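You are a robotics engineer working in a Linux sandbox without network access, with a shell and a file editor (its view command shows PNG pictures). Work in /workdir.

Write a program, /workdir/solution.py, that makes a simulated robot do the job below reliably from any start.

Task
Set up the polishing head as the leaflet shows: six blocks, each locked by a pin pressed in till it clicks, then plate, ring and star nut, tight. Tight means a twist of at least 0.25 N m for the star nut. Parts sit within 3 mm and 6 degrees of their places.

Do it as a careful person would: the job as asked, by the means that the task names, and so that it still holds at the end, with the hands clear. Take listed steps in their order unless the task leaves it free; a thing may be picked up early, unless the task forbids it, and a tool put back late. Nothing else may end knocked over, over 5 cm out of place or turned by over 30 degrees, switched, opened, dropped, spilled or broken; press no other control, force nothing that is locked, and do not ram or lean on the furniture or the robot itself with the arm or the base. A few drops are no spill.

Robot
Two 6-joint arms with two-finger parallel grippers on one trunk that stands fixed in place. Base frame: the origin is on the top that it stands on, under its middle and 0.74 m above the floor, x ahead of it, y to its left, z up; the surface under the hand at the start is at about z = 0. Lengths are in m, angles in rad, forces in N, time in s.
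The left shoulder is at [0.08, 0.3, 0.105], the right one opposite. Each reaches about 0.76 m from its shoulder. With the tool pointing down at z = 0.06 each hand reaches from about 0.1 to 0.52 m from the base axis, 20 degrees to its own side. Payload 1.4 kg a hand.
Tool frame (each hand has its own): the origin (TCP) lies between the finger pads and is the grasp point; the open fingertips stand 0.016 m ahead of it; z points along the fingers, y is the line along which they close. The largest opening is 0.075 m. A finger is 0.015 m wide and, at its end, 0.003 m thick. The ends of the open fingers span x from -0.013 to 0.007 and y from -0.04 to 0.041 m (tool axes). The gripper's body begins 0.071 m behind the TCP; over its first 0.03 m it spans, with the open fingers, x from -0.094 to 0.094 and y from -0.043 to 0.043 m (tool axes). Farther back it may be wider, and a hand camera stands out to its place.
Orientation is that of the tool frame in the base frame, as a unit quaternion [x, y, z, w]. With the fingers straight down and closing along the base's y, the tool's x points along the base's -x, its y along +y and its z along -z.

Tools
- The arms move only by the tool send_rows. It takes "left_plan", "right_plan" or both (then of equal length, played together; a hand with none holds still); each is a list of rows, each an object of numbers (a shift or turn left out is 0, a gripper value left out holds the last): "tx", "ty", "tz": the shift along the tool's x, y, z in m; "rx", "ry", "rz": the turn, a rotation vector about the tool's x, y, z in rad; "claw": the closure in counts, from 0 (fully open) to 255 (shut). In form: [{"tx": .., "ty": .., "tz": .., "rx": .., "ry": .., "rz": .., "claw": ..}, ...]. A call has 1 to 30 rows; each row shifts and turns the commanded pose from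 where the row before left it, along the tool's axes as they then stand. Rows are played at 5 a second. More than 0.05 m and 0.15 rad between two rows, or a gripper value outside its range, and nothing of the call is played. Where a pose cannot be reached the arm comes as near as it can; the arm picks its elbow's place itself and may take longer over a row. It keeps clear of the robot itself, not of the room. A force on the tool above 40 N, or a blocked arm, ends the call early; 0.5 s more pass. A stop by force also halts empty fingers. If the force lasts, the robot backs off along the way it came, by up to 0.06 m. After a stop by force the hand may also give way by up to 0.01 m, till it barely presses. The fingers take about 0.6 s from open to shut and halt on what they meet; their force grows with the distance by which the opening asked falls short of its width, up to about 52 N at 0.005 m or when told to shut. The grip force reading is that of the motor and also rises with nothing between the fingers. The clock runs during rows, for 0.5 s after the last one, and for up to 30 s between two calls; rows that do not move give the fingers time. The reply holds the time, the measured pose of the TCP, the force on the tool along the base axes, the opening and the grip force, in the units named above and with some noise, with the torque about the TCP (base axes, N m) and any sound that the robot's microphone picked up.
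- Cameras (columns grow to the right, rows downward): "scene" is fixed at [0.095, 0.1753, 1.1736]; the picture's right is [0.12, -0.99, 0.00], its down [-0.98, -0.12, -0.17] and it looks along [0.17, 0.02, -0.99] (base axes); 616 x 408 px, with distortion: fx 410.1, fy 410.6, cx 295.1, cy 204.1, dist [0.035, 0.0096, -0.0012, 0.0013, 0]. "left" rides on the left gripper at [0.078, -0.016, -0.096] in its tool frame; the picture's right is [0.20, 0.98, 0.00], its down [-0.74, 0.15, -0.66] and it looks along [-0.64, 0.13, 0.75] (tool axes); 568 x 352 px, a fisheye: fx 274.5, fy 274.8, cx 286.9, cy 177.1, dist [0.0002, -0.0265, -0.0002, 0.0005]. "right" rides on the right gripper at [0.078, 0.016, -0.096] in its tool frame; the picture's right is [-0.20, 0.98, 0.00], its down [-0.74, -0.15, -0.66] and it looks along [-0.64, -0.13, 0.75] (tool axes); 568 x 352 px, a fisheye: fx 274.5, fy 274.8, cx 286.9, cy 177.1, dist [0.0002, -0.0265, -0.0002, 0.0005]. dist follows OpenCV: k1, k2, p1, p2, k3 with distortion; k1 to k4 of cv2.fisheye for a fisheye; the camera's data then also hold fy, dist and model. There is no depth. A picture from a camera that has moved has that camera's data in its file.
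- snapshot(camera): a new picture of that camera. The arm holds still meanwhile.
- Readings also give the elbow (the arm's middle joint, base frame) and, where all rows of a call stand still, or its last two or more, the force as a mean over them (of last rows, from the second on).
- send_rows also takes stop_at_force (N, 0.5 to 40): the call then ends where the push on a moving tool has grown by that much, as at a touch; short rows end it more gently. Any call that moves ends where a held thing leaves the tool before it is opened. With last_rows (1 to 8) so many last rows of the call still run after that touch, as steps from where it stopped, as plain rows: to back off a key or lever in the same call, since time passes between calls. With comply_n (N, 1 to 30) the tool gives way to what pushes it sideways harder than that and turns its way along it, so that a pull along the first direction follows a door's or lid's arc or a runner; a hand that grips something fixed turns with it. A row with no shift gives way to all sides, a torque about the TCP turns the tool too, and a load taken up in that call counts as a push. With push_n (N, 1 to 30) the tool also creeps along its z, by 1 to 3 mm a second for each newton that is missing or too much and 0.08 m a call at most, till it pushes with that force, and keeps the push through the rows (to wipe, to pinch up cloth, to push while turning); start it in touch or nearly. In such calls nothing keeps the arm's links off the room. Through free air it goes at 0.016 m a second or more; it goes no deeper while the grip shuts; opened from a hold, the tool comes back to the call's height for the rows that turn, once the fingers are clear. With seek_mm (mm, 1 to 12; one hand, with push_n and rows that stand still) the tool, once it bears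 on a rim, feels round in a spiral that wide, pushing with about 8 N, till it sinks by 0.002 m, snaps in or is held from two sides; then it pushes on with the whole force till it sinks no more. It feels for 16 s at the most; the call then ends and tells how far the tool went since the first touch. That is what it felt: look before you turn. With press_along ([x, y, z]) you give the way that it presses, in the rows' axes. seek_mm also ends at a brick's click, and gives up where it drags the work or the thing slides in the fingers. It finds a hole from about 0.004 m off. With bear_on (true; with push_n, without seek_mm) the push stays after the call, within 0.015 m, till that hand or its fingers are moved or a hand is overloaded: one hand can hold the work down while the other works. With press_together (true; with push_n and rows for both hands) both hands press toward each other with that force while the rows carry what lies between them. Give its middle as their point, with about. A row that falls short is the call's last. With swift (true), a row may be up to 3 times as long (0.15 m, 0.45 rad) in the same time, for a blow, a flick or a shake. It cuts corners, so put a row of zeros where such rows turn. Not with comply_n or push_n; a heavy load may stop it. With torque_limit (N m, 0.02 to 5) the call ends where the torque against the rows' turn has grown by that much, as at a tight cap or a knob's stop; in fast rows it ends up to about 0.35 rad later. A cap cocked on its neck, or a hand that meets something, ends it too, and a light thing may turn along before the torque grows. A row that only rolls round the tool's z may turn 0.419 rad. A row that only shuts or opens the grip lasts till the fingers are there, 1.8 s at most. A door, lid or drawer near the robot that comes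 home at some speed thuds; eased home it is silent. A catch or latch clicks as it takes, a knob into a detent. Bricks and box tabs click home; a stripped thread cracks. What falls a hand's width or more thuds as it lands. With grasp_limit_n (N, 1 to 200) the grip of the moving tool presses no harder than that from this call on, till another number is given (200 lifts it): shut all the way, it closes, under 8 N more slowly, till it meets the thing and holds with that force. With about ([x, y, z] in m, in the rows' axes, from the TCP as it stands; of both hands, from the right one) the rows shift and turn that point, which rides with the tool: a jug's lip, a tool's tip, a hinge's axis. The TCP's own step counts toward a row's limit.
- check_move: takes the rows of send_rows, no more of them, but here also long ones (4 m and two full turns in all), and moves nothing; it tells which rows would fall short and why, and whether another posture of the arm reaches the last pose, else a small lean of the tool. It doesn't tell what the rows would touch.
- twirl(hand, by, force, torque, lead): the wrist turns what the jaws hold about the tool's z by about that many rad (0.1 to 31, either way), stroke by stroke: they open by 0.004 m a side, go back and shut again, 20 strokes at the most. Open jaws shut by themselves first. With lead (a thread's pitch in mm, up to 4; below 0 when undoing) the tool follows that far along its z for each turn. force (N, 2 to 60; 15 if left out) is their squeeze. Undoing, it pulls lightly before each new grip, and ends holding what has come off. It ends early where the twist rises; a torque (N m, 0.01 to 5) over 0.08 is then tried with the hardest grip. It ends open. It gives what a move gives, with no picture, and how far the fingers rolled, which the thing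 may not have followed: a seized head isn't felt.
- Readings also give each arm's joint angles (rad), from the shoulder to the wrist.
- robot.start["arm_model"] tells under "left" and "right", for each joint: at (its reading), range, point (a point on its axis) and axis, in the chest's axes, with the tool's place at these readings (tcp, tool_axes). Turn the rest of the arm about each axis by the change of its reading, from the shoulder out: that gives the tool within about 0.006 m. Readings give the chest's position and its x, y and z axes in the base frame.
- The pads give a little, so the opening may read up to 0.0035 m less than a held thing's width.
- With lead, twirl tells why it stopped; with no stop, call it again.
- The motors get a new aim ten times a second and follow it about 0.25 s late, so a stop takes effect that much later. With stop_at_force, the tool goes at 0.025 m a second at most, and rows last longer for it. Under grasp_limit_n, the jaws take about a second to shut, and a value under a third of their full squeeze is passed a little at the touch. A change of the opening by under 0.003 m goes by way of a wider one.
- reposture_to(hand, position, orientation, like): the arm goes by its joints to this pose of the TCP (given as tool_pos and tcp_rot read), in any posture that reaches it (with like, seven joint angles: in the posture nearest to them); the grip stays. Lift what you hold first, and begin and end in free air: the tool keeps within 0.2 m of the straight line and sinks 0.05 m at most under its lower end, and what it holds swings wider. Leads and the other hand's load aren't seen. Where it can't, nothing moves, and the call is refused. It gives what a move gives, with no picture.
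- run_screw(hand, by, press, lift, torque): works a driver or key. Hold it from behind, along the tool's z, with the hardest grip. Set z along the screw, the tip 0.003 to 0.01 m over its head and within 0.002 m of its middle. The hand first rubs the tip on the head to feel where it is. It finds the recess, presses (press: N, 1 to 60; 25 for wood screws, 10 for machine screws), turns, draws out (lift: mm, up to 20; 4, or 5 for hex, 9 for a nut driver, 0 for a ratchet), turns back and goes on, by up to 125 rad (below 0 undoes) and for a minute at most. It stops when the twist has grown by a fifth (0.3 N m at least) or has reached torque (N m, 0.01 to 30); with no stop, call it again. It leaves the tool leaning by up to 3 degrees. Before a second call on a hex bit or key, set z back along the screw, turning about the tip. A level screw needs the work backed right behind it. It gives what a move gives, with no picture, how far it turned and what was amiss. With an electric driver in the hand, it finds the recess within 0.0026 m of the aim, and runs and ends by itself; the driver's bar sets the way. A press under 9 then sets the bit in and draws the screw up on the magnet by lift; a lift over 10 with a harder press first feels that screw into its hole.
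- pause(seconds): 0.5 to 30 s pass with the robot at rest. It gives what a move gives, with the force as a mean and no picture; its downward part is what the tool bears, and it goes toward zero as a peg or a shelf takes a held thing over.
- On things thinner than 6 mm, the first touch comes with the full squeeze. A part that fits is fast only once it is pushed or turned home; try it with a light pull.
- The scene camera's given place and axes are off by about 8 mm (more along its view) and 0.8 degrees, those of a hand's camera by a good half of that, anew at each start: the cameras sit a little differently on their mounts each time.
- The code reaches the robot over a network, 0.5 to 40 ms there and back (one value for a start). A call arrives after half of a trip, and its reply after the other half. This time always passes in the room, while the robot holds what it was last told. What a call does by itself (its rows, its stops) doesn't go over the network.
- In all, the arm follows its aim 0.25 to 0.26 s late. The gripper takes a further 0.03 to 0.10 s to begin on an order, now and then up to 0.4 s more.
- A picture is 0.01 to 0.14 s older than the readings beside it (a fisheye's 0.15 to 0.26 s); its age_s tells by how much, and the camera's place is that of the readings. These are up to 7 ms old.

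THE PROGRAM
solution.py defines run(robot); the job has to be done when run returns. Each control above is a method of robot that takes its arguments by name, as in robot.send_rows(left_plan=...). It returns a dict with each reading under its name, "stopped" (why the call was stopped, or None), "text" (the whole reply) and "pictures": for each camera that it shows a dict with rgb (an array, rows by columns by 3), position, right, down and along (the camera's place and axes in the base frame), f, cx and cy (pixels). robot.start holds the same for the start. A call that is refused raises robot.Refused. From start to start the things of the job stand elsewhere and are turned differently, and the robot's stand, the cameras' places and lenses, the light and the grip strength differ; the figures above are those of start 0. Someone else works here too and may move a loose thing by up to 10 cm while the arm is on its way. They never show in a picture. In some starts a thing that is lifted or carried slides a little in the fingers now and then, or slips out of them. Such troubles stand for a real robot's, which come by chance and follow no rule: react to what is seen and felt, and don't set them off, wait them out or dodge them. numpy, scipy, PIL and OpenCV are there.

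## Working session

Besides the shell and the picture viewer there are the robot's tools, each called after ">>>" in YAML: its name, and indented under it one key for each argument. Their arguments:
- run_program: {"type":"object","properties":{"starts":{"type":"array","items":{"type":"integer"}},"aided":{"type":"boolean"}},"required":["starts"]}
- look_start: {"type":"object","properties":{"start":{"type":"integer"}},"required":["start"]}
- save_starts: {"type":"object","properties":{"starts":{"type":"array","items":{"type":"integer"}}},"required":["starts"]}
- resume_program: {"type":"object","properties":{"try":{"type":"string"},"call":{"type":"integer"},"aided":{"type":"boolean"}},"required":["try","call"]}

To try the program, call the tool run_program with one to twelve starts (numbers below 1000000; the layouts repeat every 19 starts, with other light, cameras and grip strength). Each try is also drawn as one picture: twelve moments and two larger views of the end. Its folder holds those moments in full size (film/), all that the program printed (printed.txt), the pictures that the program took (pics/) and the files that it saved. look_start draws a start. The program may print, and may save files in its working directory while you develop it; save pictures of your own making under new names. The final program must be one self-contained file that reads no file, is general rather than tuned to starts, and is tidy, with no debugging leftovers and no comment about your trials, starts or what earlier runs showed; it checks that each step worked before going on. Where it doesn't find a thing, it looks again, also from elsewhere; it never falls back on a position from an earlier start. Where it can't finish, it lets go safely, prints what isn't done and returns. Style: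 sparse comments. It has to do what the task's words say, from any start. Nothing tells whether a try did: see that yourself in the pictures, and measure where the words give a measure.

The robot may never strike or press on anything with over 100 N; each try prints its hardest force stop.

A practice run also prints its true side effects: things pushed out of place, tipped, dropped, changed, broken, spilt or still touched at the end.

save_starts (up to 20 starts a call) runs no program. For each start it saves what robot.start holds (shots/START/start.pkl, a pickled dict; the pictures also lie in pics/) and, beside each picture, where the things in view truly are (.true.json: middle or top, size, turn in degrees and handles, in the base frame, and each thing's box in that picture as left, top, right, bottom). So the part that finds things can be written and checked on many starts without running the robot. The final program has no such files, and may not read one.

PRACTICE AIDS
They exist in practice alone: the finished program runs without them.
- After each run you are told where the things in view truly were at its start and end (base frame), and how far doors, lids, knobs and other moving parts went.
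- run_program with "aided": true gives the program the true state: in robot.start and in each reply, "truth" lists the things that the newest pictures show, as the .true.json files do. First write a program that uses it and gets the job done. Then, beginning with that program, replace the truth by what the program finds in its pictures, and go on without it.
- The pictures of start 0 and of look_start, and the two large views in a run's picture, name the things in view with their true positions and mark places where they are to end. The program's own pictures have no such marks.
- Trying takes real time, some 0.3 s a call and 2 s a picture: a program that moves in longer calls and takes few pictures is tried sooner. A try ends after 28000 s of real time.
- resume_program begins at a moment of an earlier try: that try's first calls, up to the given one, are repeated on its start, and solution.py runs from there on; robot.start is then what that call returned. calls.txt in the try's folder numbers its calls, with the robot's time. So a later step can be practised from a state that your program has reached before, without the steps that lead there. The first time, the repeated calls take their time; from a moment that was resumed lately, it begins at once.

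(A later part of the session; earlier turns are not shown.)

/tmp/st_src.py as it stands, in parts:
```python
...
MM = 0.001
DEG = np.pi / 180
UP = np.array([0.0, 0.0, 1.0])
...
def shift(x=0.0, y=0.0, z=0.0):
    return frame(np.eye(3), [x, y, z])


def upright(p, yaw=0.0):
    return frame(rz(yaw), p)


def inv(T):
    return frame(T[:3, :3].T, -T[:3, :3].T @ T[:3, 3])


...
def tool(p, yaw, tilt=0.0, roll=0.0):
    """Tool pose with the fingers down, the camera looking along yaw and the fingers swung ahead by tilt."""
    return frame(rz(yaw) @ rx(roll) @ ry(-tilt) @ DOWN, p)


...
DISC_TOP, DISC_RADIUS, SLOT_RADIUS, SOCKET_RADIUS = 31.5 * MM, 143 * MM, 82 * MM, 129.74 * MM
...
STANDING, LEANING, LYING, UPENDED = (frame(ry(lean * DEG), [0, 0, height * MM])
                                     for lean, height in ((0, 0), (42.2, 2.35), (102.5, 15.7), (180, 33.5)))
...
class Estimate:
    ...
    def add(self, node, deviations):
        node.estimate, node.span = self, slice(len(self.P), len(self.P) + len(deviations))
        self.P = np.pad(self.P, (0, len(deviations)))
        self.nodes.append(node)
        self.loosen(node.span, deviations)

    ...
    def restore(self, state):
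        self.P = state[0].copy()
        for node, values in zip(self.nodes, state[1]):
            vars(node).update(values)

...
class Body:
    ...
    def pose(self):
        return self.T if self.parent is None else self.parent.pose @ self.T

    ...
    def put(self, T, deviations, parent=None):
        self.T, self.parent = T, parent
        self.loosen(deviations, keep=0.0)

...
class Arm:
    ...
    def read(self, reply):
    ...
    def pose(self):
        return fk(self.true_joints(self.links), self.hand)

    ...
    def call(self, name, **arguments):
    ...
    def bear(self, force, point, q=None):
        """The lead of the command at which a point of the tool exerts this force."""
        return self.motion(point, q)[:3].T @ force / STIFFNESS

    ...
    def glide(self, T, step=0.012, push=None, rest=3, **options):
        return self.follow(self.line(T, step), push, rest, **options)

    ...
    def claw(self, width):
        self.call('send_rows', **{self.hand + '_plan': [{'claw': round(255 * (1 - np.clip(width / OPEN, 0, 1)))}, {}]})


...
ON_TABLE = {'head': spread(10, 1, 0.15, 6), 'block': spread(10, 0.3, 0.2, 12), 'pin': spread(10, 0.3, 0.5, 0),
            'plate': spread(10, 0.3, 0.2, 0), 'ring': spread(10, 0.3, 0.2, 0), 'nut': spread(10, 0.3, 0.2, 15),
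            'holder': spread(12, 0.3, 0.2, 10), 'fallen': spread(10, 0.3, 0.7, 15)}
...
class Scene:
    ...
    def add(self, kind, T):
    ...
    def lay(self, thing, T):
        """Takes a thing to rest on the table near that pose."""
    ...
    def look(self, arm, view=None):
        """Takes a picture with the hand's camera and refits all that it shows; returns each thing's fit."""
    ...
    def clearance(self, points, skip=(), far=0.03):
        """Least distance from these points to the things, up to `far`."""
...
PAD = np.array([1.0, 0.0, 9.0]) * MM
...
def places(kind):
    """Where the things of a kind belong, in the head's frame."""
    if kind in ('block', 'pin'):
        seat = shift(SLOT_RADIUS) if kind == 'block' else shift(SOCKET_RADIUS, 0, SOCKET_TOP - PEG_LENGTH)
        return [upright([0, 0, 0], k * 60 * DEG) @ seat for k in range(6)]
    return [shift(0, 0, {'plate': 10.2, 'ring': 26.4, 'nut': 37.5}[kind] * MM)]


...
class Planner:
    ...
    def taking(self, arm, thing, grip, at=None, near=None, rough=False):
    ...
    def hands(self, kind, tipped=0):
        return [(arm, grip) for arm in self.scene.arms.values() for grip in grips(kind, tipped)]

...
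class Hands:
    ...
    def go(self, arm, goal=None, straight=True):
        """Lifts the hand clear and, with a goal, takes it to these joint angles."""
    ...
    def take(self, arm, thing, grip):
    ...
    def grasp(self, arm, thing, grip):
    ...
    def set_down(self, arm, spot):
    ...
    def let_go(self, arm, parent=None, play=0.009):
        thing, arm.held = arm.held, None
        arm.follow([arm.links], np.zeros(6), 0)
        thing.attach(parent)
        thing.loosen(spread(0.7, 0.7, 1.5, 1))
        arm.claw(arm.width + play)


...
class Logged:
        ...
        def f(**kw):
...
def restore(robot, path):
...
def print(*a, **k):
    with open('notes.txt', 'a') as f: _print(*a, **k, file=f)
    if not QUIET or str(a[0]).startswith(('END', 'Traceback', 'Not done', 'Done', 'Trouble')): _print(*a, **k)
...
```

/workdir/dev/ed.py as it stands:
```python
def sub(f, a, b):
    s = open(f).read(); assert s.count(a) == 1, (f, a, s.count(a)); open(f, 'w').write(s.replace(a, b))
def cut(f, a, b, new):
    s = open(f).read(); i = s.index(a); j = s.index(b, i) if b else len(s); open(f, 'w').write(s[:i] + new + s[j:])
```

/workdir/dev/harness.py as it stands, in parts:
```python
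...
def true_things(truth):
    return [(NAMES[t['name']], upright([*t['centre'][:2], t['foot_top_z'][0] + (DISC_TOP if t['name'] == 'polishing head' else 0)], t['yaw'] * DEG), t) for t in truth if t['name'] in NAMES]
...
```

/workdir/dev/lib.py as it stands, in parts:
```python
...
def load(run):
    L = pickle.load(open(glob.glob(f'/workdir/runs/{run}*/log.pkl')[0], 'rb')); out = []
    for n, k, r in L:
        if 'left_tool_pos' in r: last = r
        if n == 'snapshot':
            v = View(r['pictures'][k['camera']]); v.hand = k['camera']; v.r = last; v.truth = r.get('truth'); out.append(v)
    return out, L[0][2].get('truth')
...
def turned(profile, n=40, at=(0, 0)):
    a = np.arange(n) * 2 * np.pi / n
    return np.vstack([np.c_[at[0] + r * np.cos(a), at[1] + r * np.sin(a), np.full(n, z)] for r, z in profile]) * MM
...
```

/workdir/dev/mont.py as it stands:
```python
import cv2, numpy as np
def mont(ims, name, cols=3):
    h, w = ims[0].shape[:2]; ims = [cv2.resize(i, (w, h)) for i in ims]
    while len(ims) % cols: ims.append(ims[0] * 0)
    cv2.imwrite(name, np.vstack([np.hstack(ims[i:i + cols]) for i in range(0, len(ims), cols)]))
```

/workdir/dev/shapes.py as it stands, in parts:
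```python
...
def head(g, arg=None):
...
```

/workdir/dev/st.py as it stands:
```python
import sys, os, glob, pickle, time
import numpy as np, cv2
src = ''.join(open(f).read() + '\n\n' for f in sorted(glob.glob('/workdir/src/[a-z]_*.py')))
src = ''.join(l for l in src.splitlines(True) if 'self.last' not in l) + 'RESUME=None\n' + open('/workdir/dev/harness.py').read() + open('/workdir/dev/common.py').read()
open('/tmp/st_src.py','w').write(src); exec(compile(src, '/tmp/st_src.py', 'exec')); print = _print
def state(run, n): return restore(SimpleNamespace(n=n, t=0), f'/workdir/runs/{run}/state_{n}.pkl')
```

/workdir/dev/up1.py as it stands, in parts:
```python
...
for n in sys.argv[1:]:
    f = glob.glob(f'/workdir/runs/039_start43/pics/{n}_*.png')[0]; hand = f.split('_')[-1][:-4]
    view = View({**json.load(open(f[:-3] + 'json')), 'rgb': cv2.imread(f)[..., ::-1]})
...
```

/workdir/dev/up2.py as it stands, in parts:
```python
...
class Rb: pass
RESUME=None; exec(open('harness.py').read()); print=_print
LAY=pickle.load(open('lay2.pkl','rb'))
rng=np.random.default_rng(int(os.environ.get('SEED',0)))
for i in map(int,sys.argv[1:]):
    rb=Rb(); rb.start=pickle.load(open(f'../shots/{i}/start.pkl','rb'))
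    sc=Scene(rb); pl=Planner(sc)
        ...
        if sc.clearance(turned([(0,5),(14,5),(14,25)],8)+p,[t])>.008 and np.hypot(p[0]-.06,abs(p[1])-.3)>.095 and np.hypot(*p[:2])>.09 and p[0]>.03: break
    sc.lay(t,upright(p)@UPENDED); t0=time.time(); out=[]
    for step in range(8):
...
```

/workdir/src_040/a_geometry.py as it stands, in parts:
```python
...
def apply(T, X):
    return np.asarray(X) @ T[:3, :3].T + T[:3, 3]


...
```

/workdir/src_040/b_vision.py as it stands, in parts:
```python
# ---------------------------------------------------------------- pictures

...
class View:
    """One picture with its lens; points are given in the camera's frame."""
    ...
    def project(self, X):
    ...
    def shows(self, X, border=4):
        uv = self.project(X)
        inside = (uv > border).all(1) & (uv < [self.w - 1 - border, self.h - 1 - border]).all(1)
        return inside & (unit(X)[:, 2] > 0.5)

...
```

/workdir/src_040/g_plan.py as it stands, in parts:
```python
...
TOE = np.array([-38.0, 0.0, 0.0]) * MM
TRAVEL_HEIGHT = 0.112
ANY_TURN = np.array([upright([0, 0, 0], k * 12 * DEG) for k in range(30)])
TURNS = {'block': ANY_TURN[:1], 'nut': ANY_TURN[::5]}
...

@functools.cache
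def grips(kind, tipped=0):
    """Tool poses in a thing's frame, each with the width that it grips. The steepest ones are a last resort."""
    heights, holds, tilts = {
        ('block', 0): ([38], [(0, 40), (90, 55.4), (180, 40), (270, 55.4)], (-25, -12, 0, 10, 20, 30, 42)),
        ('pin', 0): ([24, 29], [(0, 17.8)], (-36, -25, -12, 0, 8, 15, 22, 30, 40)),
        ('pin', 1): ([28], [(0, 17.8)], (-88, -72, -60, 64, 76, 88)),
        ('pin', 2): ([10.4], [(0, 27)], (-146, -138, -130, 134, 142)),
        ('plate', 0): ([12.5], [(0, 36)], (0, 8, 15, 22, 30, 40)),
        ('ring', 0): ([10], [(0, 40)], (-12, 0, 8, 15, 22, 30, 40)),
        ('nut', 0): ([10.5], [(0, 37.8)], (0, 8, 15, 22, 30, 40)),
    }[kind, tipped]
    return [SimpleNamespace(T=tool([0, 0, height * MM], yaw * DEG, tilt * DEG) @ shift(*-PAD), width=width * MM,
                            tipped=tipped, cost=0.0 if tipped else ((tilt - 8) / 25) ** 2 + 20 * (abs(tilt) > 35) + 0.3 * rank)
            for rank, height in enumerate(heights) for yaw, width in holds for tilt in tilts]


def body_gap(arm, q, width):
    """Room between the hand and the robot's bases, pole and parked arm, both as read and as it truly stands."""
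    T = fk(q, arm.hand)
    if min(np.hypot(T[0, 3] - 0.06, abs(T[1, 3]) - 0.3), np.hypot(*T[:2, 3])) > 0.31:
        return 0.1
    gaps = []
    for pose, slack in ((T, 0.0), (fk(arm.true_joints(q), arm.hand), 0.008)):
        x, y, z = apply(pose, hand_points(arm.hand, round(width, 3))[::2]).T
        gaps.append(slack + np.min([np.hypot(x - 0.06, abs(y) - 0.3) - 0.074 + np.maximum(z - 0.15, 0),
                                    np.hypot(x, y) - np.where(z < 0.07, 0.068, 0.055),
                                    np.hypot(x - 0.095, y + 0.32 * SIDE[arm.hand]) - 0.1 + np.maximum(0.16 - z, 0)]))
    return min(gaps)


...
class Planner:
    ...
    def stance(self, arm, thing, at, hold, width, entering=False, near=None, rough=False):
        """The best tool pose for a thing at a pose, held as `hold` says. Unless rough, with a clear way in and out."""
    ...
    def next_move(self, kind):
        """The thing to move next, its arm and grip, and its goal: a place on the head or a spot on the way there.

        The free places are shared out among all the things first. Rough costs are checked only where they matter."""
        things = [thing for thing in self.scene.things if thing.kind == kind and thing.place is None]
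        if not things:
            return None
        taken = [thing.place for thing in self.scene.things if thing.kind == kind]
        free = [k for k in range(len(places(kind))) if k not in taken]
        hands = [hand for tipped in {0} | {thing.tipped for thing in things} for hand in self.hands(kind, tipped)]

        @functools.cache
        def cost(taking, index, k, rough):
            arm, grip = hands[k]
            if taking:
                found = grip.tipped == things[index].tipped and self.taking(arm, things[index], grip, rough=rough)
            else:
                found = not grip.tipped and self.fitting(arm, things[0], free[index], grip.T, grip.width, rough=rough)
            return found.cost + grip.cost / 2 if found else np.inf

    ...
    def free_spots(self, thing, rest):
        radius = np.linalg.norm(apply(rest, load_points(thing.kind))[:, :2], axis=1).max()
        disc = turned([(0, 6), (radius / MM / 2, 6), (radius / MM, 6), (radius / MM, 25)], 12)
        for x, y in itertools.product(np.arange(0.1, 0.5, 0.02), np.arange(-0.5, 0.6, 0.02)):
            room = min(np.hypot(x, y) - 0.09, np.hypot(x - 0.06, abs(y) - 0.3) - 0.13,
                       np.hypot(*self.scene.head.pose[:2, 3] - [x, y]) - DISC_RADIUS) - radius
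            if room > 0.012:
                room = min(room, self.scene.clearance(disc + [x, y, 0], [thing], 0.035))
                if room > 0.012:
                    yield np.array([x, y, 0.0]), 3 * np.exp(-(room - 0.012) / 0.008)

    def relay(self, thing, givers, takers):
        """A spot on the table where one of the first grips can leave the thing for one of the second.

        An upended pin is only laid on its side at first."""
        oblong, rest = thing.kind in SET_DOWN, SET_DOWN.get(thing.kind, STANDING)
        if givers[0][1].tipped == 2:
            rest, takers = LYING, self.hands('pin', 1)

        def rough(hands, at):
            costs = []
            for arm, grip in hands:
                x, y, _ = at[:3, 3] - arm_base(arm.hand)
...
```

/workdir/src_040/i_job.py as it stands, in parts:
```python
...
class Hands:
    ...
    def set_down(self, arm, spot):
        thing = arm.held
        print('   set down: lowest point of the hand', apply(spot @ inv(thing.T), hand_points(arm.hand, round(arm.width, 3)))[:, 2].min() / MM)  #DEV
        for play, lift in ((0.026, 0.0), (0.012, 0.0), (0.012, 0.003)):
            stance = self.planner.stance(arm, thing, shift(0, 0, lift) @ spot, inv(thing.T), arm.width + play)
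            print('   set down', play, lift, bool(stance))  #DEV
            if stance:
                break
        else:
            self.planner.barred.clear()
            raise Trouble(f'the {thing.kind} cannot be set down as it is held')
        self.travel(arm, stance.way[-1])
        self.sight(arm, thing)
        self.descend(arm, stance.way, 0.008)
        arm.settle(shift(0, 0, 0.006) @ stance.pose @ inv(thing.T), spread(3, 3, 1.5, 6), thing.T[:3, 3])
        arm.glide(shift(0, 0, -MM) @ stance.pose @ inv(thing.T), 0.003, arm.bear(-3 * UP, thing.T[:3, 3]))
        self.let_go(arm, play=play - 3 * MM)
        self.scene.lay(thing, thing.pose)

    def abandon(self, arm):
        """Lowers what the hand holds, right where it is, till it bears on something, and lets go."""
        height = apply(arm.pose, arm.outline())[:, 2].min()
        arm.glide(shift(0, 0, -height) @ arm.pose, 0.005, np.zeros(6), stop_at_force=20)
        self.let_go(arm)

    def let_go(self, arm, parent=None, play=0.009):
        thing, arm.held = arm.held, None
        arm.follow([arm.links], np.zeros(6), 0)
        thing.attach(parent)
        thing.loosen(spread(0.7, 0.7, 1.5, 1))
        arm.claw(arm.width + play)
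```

View /workdir/v/a.png

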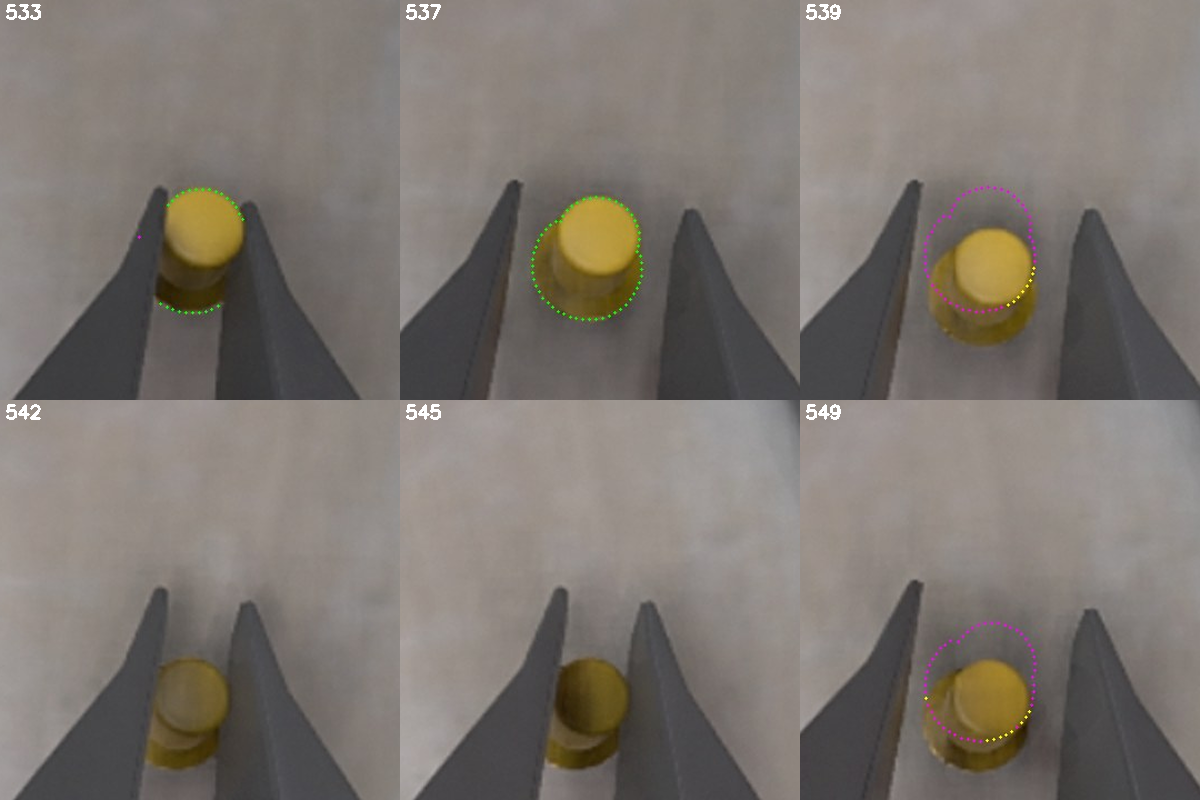

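```bash
cd /workdir && cat > /tmp/e.py <<'E'
exec(open('dev/ed.py').read())
sub('src/i_job.py', """        self.scene.lay(thing, thing.pose)

""", """        self.scene.lay(thing, thing.pose)
        if thing.kind == 'pin':
            self.steady(arm, thing)

    def steady(self, arm, pin):
        \"\"\"A pin that has been set down may creep away: then the fingers catch it and let go again.\"\"\"
        hold, opening = inv(pin.pose) @ arm.pose, arm.width
        for _ in range(4):
            self.scene.look(arm)
            before = pin.pose
            arm.call('pause', seconds=0.7)
            self.scene.lay(pin, before)
            self.scene.look(arm)
            step = (pin.pose - before)[:3, 3]
            print('   creep', step / MM)  #DEV
            if np.linalg.norm(step) < 2 * MM:
                return
            self.scene.lay(pin, shift(*1.7 * step) @ pin.pose)
            arm.glide(pin.pose @ hold, rest=1)
            arm.claw(0)
            print('   caught', arm.width)  #DEV
            arm.claw(opening)

""")
E
python3 /tmp/e.py; cat > dev/n8.py <<'E'
exec(open('/workdir/dev/st.py').read())
job = state('042_start43', 288); sc = job.scene; pl = job.planner; pl.barred.clear()
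t = next(t for t in sc.things if t.kind == 'pin' and t.tipped)
print(t.pose[:3, 3])
for h, w in ((28, 17.8), (10.4, 27)):
  for tilt in (-160, -146, -138, -130, -120, -104, -88, -72, -60, -48, 48, 64, 76, 88, 104, 120, 134, 142, 155):
    g = SimpleNamespace(T=tool([0, 0, h * MM], 0, tilt * DEG) @ shift(*-PAD), width=w * MM)
    r = [pl.taking(a, t, g) for a in job.arms]
    if any(r): print(h, tilt, [f and (round(f.cost, 1), round(f.gap / MM)) for f in r])
E
python3 dev/n8.py
```

```text
[0.51 0.07 0.02]
```

```bash
cd /workdir && python3 - <<'E'
import cv2,numpy as np,glob,json
d='runs/039_start43/pics/'
exec(open('src/a_geometry.py').read()); exec(open('src/b_vision.py').read())
ims=[]
for f in sorted(glob.glob(d+'*.png')):
    n=int(f.split('/')[-1][:3])
    if n<325: continue
    im=cv2.imread(f); v=View({**json.load(open(f[:-3]+'json')),'rgb':im})
    X=apply(inv(v.given),np.array([[.495,.07,.03]]))
    if v.shows(X,15)[0]:
        x,y=v.project(X)[0].astype(int); c=cv2.copyMakeBorder(im,70,70,70,70,0)[y:y+140,x:x+140]; c=cv2.resize(c,(250,250),interpolation=cv2.INTER_CUBIC); cv2.putText(c,str(n),(5,18),0,.6,(0,255,255),2); ims.append(c)
ims=ims[:30]
while len(ims)%6: ims.append(ims[0]*0)
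cv2.imwrite('v/a.png',np.vstack([np.hstack(ims[i:i+6]) for i in range(0,len(ims),6)]))
E
diff <(sed -n 255,303p runs/039_start43/calls.txt) <(sed -n 255,303p runs/042_start43/calls.txt) | head -20
```

```text
49c49
< 303 467.5 s snapshot
---
> 303 468.6 s snapshot
```

View /workdir/v/a.png

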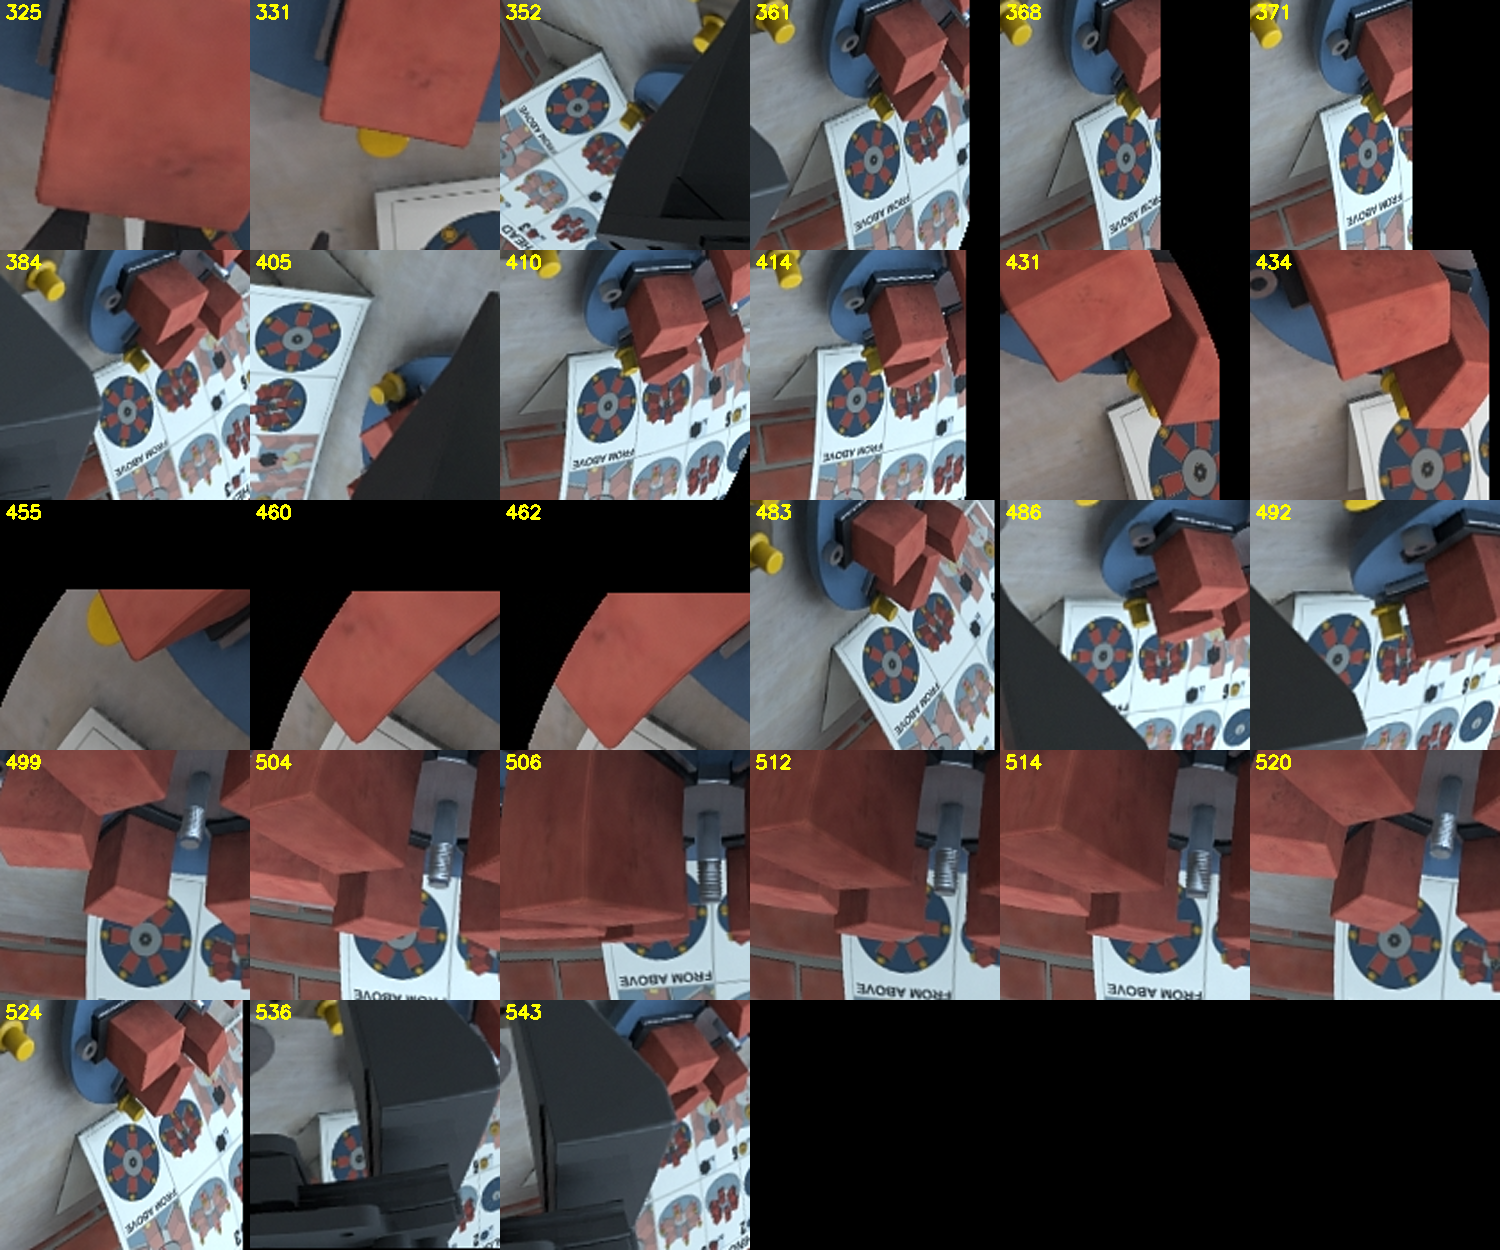

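```bash
cd /workdir/dev && cat > up3.py <<'E'
from lib import *
class Rb: pass
RESUME=None; exec(open('harness.py').read()); print=_print
LAY=pickle.load(open('lay2.pkl','rb'))
rng=np.random.default_rng(int(sys.argv[1])); tot={}
def G(h,w,tilts): return [SimpleNamespace(T=tool([0,0,h*MM],0,t*DEG)@shift(*-PAD),width=w*MM) for t in tilts]
for i in map(int,sys.argv[2:]):
    rb=Rb(); rb.start=pickle.load(open(f'../shots/{i}/start.pkl','rb'))
    sc=Scene(rb); pl=Planner(sc)
    for a in sc.arms.values(): a.errors[:6]=rng.normal(size=6)*1.5*DEG
    for kind,T,t in true_things(LAY[i]): sc.add(kind,T)
    for t in LAY[i]:
        if 'holder' in t['name']: sc.add('holder',upright([*t['centre'][:2],0],t['yaw']*DEG))
    for k,b in enumerate([t for t in sc.things if t.kind=='block']): b.put(places('block')[k],ON_TABLE['block'],sc.head); b.place=k
    pins=[t for t in sc.things if t.kind=='pin']; starts=[t.T[:3,3]*[1,1,0] for t in pins if t.T[2,3]<.002] or [pins[0].T[:3,3]*[1,1,0]]
    for t in pins[1:]: sc.things.remove(t)
    t=pins[0]
    for k in range(12):
        name,rest=(('stand',STANDING),('lean',LEANING),('lie',LYING),('up',UPENDED))[k%4]
        while True:
            a=rng.uniform(0,6.3); p=starts[rng.integers(len(starts))]+rng.uniform(.04,.1)*np.array([np.cos(a),np.sin(a),0])
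            T=upright(p,rng.uniform(0,6.3))@shift(-.018*rest[0,2])@rest
            if sc.clearance(turned([(0,5),(20,5),(20,25)],8)+p,[t])>.008 and np.hypot(p[0]-.06,abs(p[1])-.3)>.1 and np.hypot(*p[:2])>.08 and p[0]>.03: break
        sc.lay(t,T)
        ok=any(pl.taking(a,t,g) for a,g in pl.hands('pin',t.tipped)); alt=''
        if not ok:
            alt=[(n,tt) for n,h,w,ts in (('knob',28,17.8,(-120,-104,-88,-72,-60,-48,-36,-25,0,25,40,52,64,76,88,104,120)),('flange',10.4,27,(-170,-158,-146,-138,-130,-115,-100,100,115,134,142,155,170))) for tt,g in zip(ts,G(h,w,ts)) if any(pl.taking(a,t,g) for a in sc.arms.values())]
            print(i,name,p[:2].round(3),round(np.arctan2(T[1,2],T[0,2])/DEG),'head',round(np.hypot(*(p-sc.head.T[:3,3])[:2]),3),alt,flush=True)
        tot.setdefault(name,[]).append(ok)
print({k:(sum(v),len(v)) for k,v in tot.items()})
E
(timeout 560 python3 up3.py 1 5 0 1 2 3 4 6 7 8 > /tmp/o1 2>&1 &  timeout 560 python3 up3.py 2 9 10 11 12 13 14 15 16 17 18 > /tmp/o2 2>&1; wait); cat /tmp/o1 /tmp/o2
```

```text
5 lie [ 0.13 -0.11] -89 head 0.335 [('knob', -120), ('knob', -104), ('knob', 104), ('knob', 120), ('flange', -138), ('flange', -130), ('flange', -115), ('flange', -100), ('flange', 100), ('flange', 115), ('flange', 134), ('flange', 142)]
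5 lie [ 0.07 -0.17] -135 head 0.421 [('knob', -120), ('knob', -104), ('flange', -146), ('flange', -138), ('flange', -130), ('flange', -115), ('flange', -100), ('flange', 115), ('flange', 134), ('flange', 142)]
5 lean [ 0.07 -0.2 ] -57 head 0.44 [('knob', -72), ('knob', 76)]
5 lie [ 0.04 -0.17] -88 head 0.437 []
1 lie [ 0.08 -0.16] -74 head 0.42 []
2 lie [ 0.18 -0.16] 27 head 0.193 [('knob', -104), ('knob', 104), ('knob', 120), ('flange', -100), ('flange', 100), ('flange', 115)]
3 lie [0.17 0.04] -159 head 0.202 [('knob', -104), ('knob', 104), ('flange', -100), ('flange', 100)]
4 lie [ 0.09 -0.12] 102 head 0.404 []
4 lean [ 0.03 -0.11] 88 head 0.438 [('knob', -72), ('knob', -60), ('knob', 64), ('knob', 76)]
4 lean [ 0.05 -0.12] 128 head 0.433 [('knob', -72), ('knob', 52), ('knob', 64), ('knob', 76), ('knob', 88)]
6 lie [0.53 0.04] 171 head 0.243 []
6 lie [0.55 0.04] 153 head 0.257 []
8 lean [ 0.09 -0.01] -144 head 0.277 [('knob', -60)]
{'stand': (27, 27), 'lean': (23, 27), 'lie': (18, 27), 'up': (27, 27)}
12 lean [ 0.06 -0.09] 128 head 0.379 [('knob', -72), ('knob', 76), ('knob', 88)]
13 lie [ 0.09 -0.04] -163 head 0.361 [('knob', -120), ('flange', -146), ('flange', -138), ('flange', -130), ('flange', -115), ('flange', -100), ('flange', 134), ('flange', 142)]
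14 lean [ 0.19 -0.19] -122 head 0.349 [('knob', -72), ('knob', -60), ('knob', -48), ('knob', 64), ('knob', 76), ('knob', 88)]
14 lie [0.15 0.03] 52 head 0.183 [('knob', -104), ('knob', 120), ('flange', -115), ('flange', -100), ('flange', 115), ('flange', 134), ('flange', 142)]
14 lean [ 0.1  -0.07] 169 head 0.292 [('knob', -88), ('knob', -72), ('knob', -60), ('knob', -48), ('knob', 64), ('knob', 76), ('knob', 88)]
14 lie [ 0.21 -0.17] -114 head 0.329 [('knob', -120), ('knob', -104), ('knob', 120), ('flange', -138), ('flange', -130), ('flange', -115), ('flange', -100), ('flange', 100), ('flange', 115), ('flange', 134), ('flange', 142)]
15 lie [0.18 0.01] 54 head 0.221 [('knob', -120), ('knob', -104), ('knob', 104), ('knob', 120), ('flange', -138), ('flange', -130), ('flange', -115), ('flange', -100), ('flange', 100), ('flange', 115), ('flange', 134), ('flange', 142)]
15 lean [ 0.13 -0.03] 163 head 0.288 [('knob', -72), ('knob', -60), ('knob', 64), ('knob', 76), ('knob', 88)]
16 lie [ 0.1  -0.15] -104 head 0.23 [('knob', -120), ('flange', -130), ('flange', -115), ('flange', 115), ('flange', 134), ('flange', 142)]
16 lean [ 0.2  -0.36] 165 head 0.324 [('knob', -72), ('knob', -60)]
16 lie [ 0.1  -0.21] -172 head 0.254 [('knob', -120), ('flange', -115), ('flange', -100)]
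17 lie [ 0.12 -0.02] -175 head 0.235 [('knob', -120), ('flange', -130), ('flange', -115), ('flange', -100), ('flange', 115), ('flange', 134)]
17 lie [ 0.09 -0.14] -107 head 0.336 [('knob', -120), ('knob', 120), ('flange', -146), ('flange', -138), ('flange', -130), ('flange', -115), ('flange', -100), ('flange', 115), ('flange', 134), ('flange', 142)]
18 lie [ 0.17 -0.03] 179 head 0.244 [('knob', -120), ('knob', -104), ('knob', 104), ('knob', 120), ('flange', -130), ('flange', -115), ('flange', -100), ('flange', 100), ('flange', 115)]
18 lie [0.15 0.02] -156 head 0.226 [('knob', -104), ('knob', 104), ('flange', -100), ('flange', 100)]
{'stand': (30, 30), 'lean': (25, 30), 'lie': (20, 30), 'up': (30, 30)}
```

```bash
cd /workdir && cat > /tmp/e.py <<'E'
exec(open('dev/ed.py').read())
cut('src/g_plan.py', "@functools.cache\ndef grips(", "def body_gap", '''@functools.cache
def grips(kind, tipped=0):
    """Tool poses in a thing's frame, each with the width that it grips. The steepest ones are a last resort.

    A pin that is tipped over is held by its knob from the side (1) or by its flange from beyond (2)."""
    def cost(tilt, rank):
        return 12 * (tipped - 1) if tipped else ((tilt - 8) / 25) ** 2 + 20 * (abs(tilt) > 35) + 0.3 * rank

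    heights, holds, tilts = {
        ('block', 0): ([38], [(0, 40), (90, 55.4), (180, 40), (270, 55.4)], (-25, -12, 0, 10, 20, 30, 42)),
        ('pin', 0): ([24, 29], [(0, 17.8)], (-36, -25, -12, 0, 8, 15, 22, 30, 40)),
        ('pin', 1): ([28], [(0, 17.8)], (-88, -72, -60, 64, 76, 88)),
        ('pin', 2): ([10.4], [(0, 27)], (-146, -138, -130, -115, -100, 100, 115, 134, 142)),
        ('plate', 0): ([12.5], [(0, 36)], (0, 8, 15, 22, 30, 40)),
        ('ring', 0): ([10], [(0, 40)], (-12, 0, 8, 15, 22, 30, 40)),
        ('nut', 0): ([10.5], [(0, 37.8)], (0, 8, 15, 22, 30, 40)),
    }[kind, tipped]
    return [SimpleNamespace(T=tool([0, 0, height * MM], yaw * DEG, tilt * DEG) @ shift(*-PAD), width=width * MM,
                            tipped=tipped, cost=cost(tilt, rank))
            for rank, height in enumerate(heights) for yaw, width in holds for tilt in tilts]


''')
sub('src/g_plan.py', """        hands = [hand for tipped in {0} | {thing.tipped for thing in things} for hand in self.hands(kind, tipped)]
""", """        any_fallen = any(thing.fallen for thing in things)
        hands = [hand for tipped in range(3 if any_fallen else 1) for hand in self.hands(kind, tipped)]
""")
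sub('src/g_plan.py', """                found = grip.tipped == things[index].tipped and self.taking(arm, things[index], grip, rough=rough)
""", """                thing = things[index]
                found = 0 <= grip.tipped - thing.tipped <= thing.fallen and self.taking(arm, thing, grip, rough=rough)
""")
sub('src/g_plan.py', "An upended pin is only laid on its side at first.", "A pin held by its flange is only laid on its side.")
E
python3 /tmp/e.py; cd dev; sed -e 's/    while True:/    rest=(LEANING,LYING,UPENDED)[int(os.environ["REST"])]\n    while True:/; s/sc.lay(t,upright(p)@UPENDED)/sc.lay(t,upright(p,rng.uniform(2,4.3))@rest)/; s/if i==5 and not os.environ.get(.SEED.): .*/pass/' up2.py > up4.py; (REST=0 SEED=3 timeout 570 python3 up4.py 5 4 8 12 14 15 16 3 1 > /tmp/o1 2>&1 &  REST=1 SEED=4 timeout 570 python3 up4.py 5 2 3 13 14 15 16 17 18 > /tmp/o2 2>&1; wait); cat /tmp/o1 /tmp/o2
```

```text
5 [ 0.05 -0.14  0.  ] 16s *R12
4 [ 0.08 -0.11  0.  ] 13s *L30
8 [ 0.18 -0.1   0.  ] 16s *L30
12 [ 0.2  -0.18  0.  ] 15s *L12
14 [0.12 0.02 0.  ] 20s *L25
15 [ 0.1 -0.1  0. ] 15s *L15
16 [ 0.06 -0.2   0.  ] 17s *L0
3 [ 0.09 -0.1   0.  ] 13s *R12
1 [ 0.2  -0.09  0.  ] 12s *L12
5 [ 0.04 -0.13  0.  ] 57s *R100>relay(0.36,-0.46) 0.3 *R60>relay(0.32,-0.46) 0.6 *R25
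2 [ 0.21 -0.15  0.  ] 81s R88>relay(0.24,0.20) 0.8 L15 *R88>relay(0.10,0.12) 3.0 *L12
3 [0.11 0.09 0.  ] 43s *L115>relay(0.34,0.42) 0.4 *L72>relay(0.32,0.46) 1.0 *L12
13 [ 0.12 -0.01  0.  ] 30s *R100>relay(0.38,-0.28) 0.3 *R60>relay(0.20,-0.02) 0.7 *L12
14 [0.17 0.01 0.  ] 23s *R88>relay(0.20,-0.16) 2.4 *L12
15 [ 0.1  -0.05  0.  ] 28s *R100>relay(0.36,-0.44) 0.3 *R60>relay(0.30,-0.12) 0.7 *L12
16 [ 0.03 -0.17  0.  ] 23s *R88>relay(0.36,0.22) 1.0 *L0
17 [ 0.15 -0.16  0.  ] 34s *R100>relay(0.34,-0.50) 0.3 *R60>relay(0.32,-0.42) 0.6 *R25
18 [ 0.2  -0.01  0.  ] 26s *R60>relay(0.18,-0.06) 0.9 *L25
```

```bash
cd /workdir && python3 - <<'E'
import cv2,numpy as np,glob,json,pickle
exec(open('src/a_geometry.py').read()); exec(open('src/b_vision.py').read())
ims=[]
for i in range(19):
    s=pickle.load(open(f'shots/{i}/start.pkl','rb')); v=View(s['pictures']['scene'])
    xs=np.arange(0.85,-0.15,-0.005); ys=np.arange(0.95,-0.85,-0.005); Y,X=np.meshgrid(ys,xs)
    uv=v.project(apply(inv(v.given),np.c_[X.ravel(),Y.ravel(),0*X.ravel()])).reshape(X.shape+(2,)).astype(np.float32)
    im=cv2.remap(v.rgb[...,::-1].astype(np.uint8),uv[...,0],uv[...,1],cv2.INTER_LINEAR).copy()
    cv2.rectangle(im,(int((0.95-0.58)/.005),int((.85-.48)/.005)),(int((.95+.5)/.005),int((.85-.1)/.005)),(0,255,0),1)
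    cv2.putText(im,str(i),(5,18),0,.6,(0,255,255),2); ims.append(im)
ims.append(ims[0]*0)
cv2.imwrite('v/a.png',np.vstack([np.hstack(ims[i:i+4]) for i in range(0,20,4)]))
E
```

```text
(no output)
```

View /workdir/v/a.png

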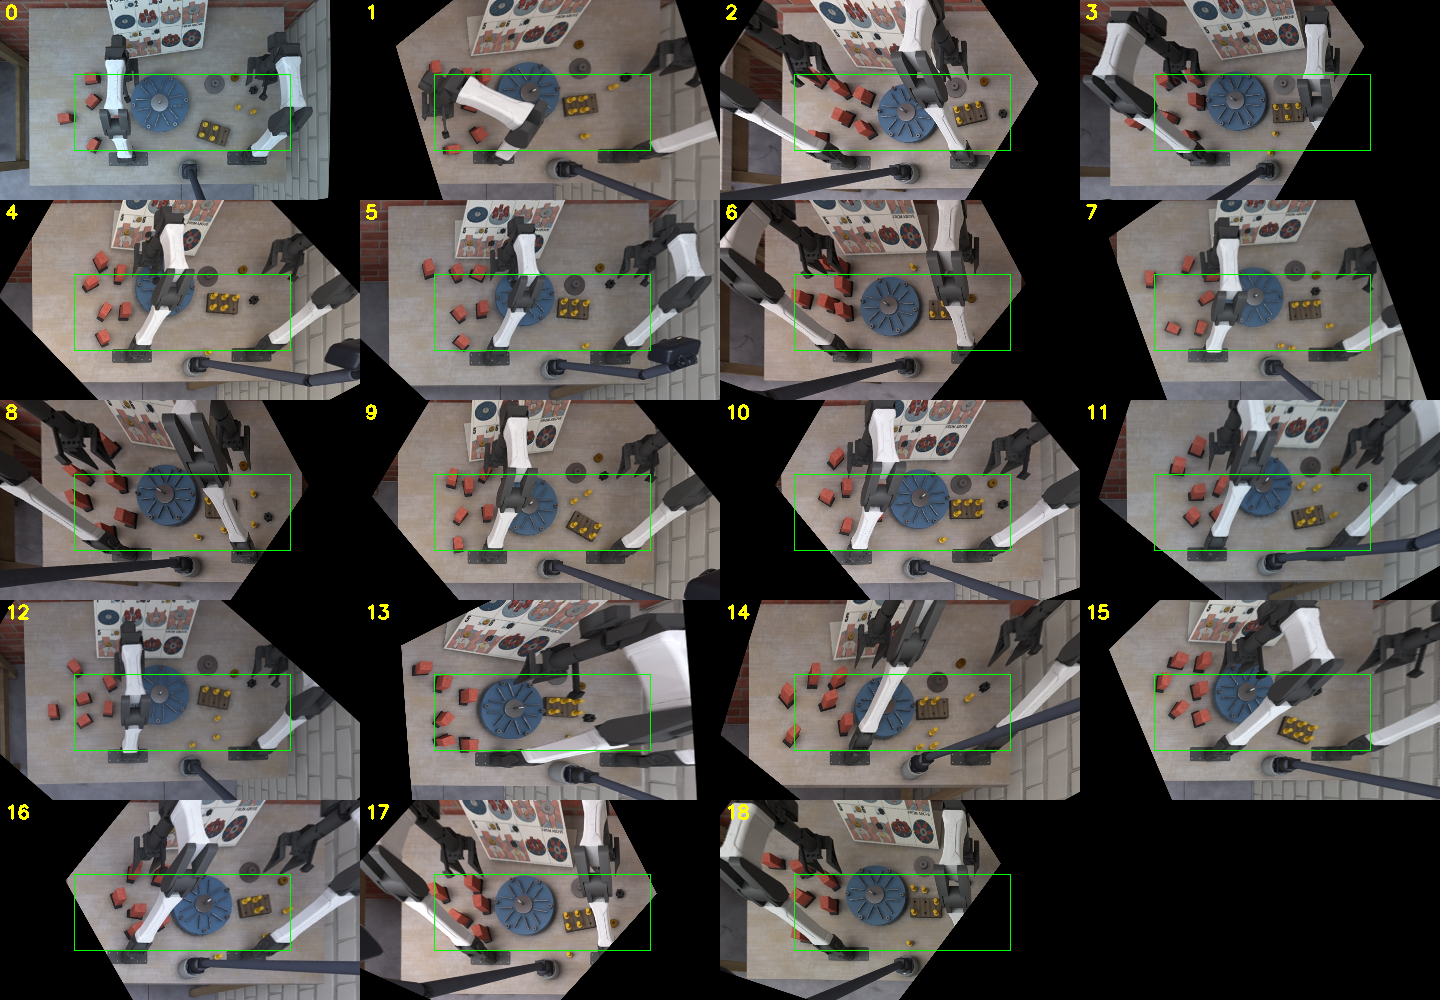

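```bash
cd /workdir && cat > /tmp/e.py <<'E'
exec(open('dev/ed.py').read())
sub('src/g_plan.py', """            room = min(np.hypot(x, y) - 0.09, np.hypot(x - 0.06, abs(y) - 0.3) - 0.13,
                       np.hypot(*self.scene.head.pose[:2, 3] - [x, y]) - DISC_RADIUS) - radius
            if room > 0.012:
""", """            from_head = np.hypot(*self.scene.head.pose[:2, 3] - [x, y])
            room = min(np.hypot(x, y) - 0.09, np.hypot(x - 0.06, abs(y) - 0.3) - 0.13, from_head - DISC_RADIUS) - radius
            if room > 0.012 and from_head < WORK_RADIUS:
""")
sub('src/g_plan.py', "TRAVEL_HEIGHT = 0.112\n", "TRAVEL_HEIGHT, WORK_RADIUS = 0.112, 0.48\n")
E
python3 /tmp/e.py; cat > dev/x25.py <<'E'
QUIET = True
def main(robot):
    job = restore(robot, RESUME[0]); sc, hands = job.scene, job.hands
    move = job.planner.next_move('pin'); arm, thing, grip = move.arm, move.thing, move.grip
    hands.take(arm, thing, grip); hands.set_down(arm, move.spot)
    rng = np.random.default_rng(1); t0 = time.time()
    yaw0 = round(np.arctan2(move.spot[1, 2], move.spot[0, 2]) / DEG); p = move.spot[:3, 3] * [1, 1, 0]
    for k in range(60):
        if time.time() - t0 > 1300: break
        try:
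            st = job.planner.stance(arm, thing, thing.pose, grip.T, arm.width, near=arm.pose, rough=True)
            arm.glide(st.T, 0.012, rest=1); hands.grasp(arm, thing, grip)
            at = upright(p, (yaw0 + rng.uniform(-30, 30)) * DEG) @ LEANING
            st = job.planner.stance(arm, thing, at, inv(thing.T), arm.width + 0.012)
            T = st.pose @ inv(thing.T)
            arm.glide(shift(0, 0, 0.008) @ T, 0.02); sc.look(arm); T = st.pose @ inv(thing.T)
            arm.glide(shift(0, 0, -MM) @ T, 0.003, arm.bear(-3 * UP, thing.T[:3, 3]))
            hands.let_go(arm, play=0.023); sc.lay(thing, thing.pose); hands.steady(arm, thing)
        except Trouble as e:
            print('END', e); break
    hands.go(arm)
E
python3 build.py x25 042_start43 75
```

```text
2084 lines
```

>>> resume_program:
  try: "runs/042_start43"
  call: 378

```text
start 43: the program ran to its end; ended at 1329 s after 640 calls; force stops 0; side effects: none; picture: runs/044_start43/film.png
truly, at the start (base frame, m): polishing head middle [0.356, 0.135, 0.04], turned -86.0 degrees; abrasive block middle [0.297, 0.344, 0.029], turned -172.0 degrees; abrasive block middle [0.133, 0.443, 0.029], turned 48.0 degrees; abrasive block middle [0.274, 0.456, 0.029], turned 34.0 degrees; abrasive block middle [0.474, 0.361, 0.029], turned -110.0 degrees; abrasive block middle [0.476, 0.465, 0.029], turned 23.0 degrees; abrasive block middle [0.499, 0.606, 0.029], turned -163.0 degrees; clamp plate middle [0.422, -0.125, 0.008], turned 89.0 degrees; water ring middle [0.504, -0.248, 0.006], turned -5.0 degrees; lock pin middle [0.279, -0.057, 0.021], turned -95.0 degrees; lock pin middle [0.274, -0.11, 0.021], turned -95.0 degrees; lock pin middle [0.115, -0.167, 0.017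], turned -130.0 degrees; lock pin middle [0.333, -0.062, 0.021], turned -95.0 degrees; lock pin middle [0.328, -0.116, 0.021], turned -95.0 degrees; lock pin middle [0.323, -0.169, 0.021], turned -95.0 degrees; star nut middle [0.423, -0.297, 0.008], turned 142.0 degrees
truly, at the end (base frame, m): polishing head middle [0.356, 0.135, 0.04], turned -86.0 degrees; abrasive block middle [0.351, 0.217, 0.061], turned 94.0 degrees; abrasive block middle [0.361, 0.054, 0.061], turned -86.0 degrees; abrasive block middle [0.423, 0.181, 0.061], turned 34.0 degrees; abrasive block middle [0.288, 0.09, 0.061], turned -146.0 degrees; abrasive block middle [0.429, 0.1, 0.061], turned -26.0 degrees; abrasive block middle [0.283, 0.171, 0.061], turned 154.0 degrees; clamp plate middle [0.422, -0.125, 0.008], turned 89.0 degrees; water ring middle [0.504, -0.248, 0.006], turned -5.0 degrees; lock pin middle [0.279, -0.056, 0.021], turned -96.0 degrees; lock pin middle [0.516, 0.061, 0.012], turned -128.0 degrees; lock pin middle [0.153, 0.049, 0.014], turned 151.0 degrees; lock pin middle [0.333, -0.061, 0.021], turned -96.0 degrees; lock pin middle [0.328, -0.115, 0.021], turned -96.0 degrees; lock pin middle [0.322, -0.169, 0.021], turned -96.0 degrees; star nut middle [0.423, -0.297, 0.008], turned 142.0 degrees
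END calls 715 sim 1329.1 real 1289 waiting 1162
```

```bash
cd /workdir; ls -d runs/04*; grep -E "creep|caught|Trouble|END" runs/044_start43/notes.txt | awk '{printf "%s; ", $0}' | sed 's/  */ /g'; echo; git status 2>/dev/null | head -2; grep -n "WORK_RADIUS" src/*.py; tail -5 solution.py
```

```text
runs/040_start39
runs/040_start42
runs/040_start43
runs/040_start44
runs/040_start45
runs/040_start47
runs/040_start48
runs/040_start49
runs/040_start50
runs/040_start51
runs/040_start52
runs/040_start53
runs/041_start43
runs/042_start43
runs/043_start43
runs/044_start43
 creep [-0. 0.16 -0.01]; creep [ 0. 0.05 -0. ]; creep [ 0.06 0.02 -0. ]; creep [-0.02 -0.19 0.01]; creep [ 0.02 -0.06 -0.01]; creep [-0. 0.01 0. ]; creep [-0.06 -0.02 0. ]; creep [ 0.46 0. -0.01]; creep [-0.37 -0.03 -0. ]; creep [-0.04 0.07 0. ]; creep [ 0.06 -0.11 0.02]; creep [0.01 0.02 0. ]; creep [ 0.09 -0.01 0.01]; creep [-0.03 0.16 0.01]; creep [ 0.12 0.01 -0. ]; creep [ 0.03 0.06 -0.01]; creep [ 0.02 -0.03 0. ]; creep [-0.27 0.28 0. ]; creep [-0.01 -0.07 0.01]; creep [-0.18 -0.11 -0.01]; creep [ 0.08 -0.04 -0.01]; creep [-0.05 0.03 -0. ]; creep [ 0.02 0.06 -0.01]; creep [-0.51 -0.01 0. ]; creep [-0.03 0.02 -0.01]; creep [-0.02 -0.03 0. ]; creep [ 0.01 -0. 0.01]; creep [ 0.15 -0.16 0.01]; creep [ 0.11 -0.07 0. ]; creep [-0.03 -0.1 0.02]; creep [-0.21 0.61 -0.03]; creep [ 0.05 0.03 -0. ]; creep [ 0.12 -0.09 0.01]; creep [-0.03 0.02 -0. ]; creep [-0.02 -0.1 0. ]; creep [-0.05 0.25 -0. ]; creep [-0.07 -0.2 0.01]; creep [ 0.03 0.01 -0. ]; creep [ 0.06 -0.01 -0. ]; creep [ 0.31 0.02 -0. ]; creep [-2.28 -4.77 0.01]; caught 0.0167; creep [ 0.07 -0.04 0. ]; creep [ 0.02 -0.03 -0. ]; creep [ 0.04 0.03 -0. ]; creep [ 0. -0.02 0. ]; creep [ 0.15 0.04 -0. ]; creep [-0.01 -0.04 -0.01]; creep [ 0.08 -0.01 -0. ]; creep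 [ 0.01 0.12 -0.01]; creep [-0.13 0.29 0.01]; creep [ 0.12 -0.13 0.01]; creep [ 0.02 -0.15 0.01]; creep [-0.05 -0.13 0.02]; creep [ 0.13 -0.09 -0. ]; creep [-0.28 0.27 -0.01]; creep [ 0.04 -0.14 0.01]; creep [-0.3 0.01 -0.01]; creep [0.05 0.01 0. ]; creep [ 0.06 0.05 -0. ]; creep [-0.08 -0.04 -0.01]; creep [ 0.05 0.05 -0. ]; creep [-0.13 0.23 0. ]; END calls 715 sim 1329.1 real 1289 waiting 1162; 
src/g_plan.py:5:TRAVEL_HEIGHT, WORK_RADIUS = 0.112, 0.48
src/g_plan.py:247:            if room > 0.012 and from_head < WORK_RADIUS:
            arm.glide(shift(0, 0, -MM) @ T, 0.003, arm.bear(-3 * UP, thing.T[:3, 3]))
            hands.let_go(arm, play=0.023); sc.lay(thing, thing.pose); hands.steady(arm, thing)
        except Trouble as e:
            print('END', e); break
    hands.go(arm)
```

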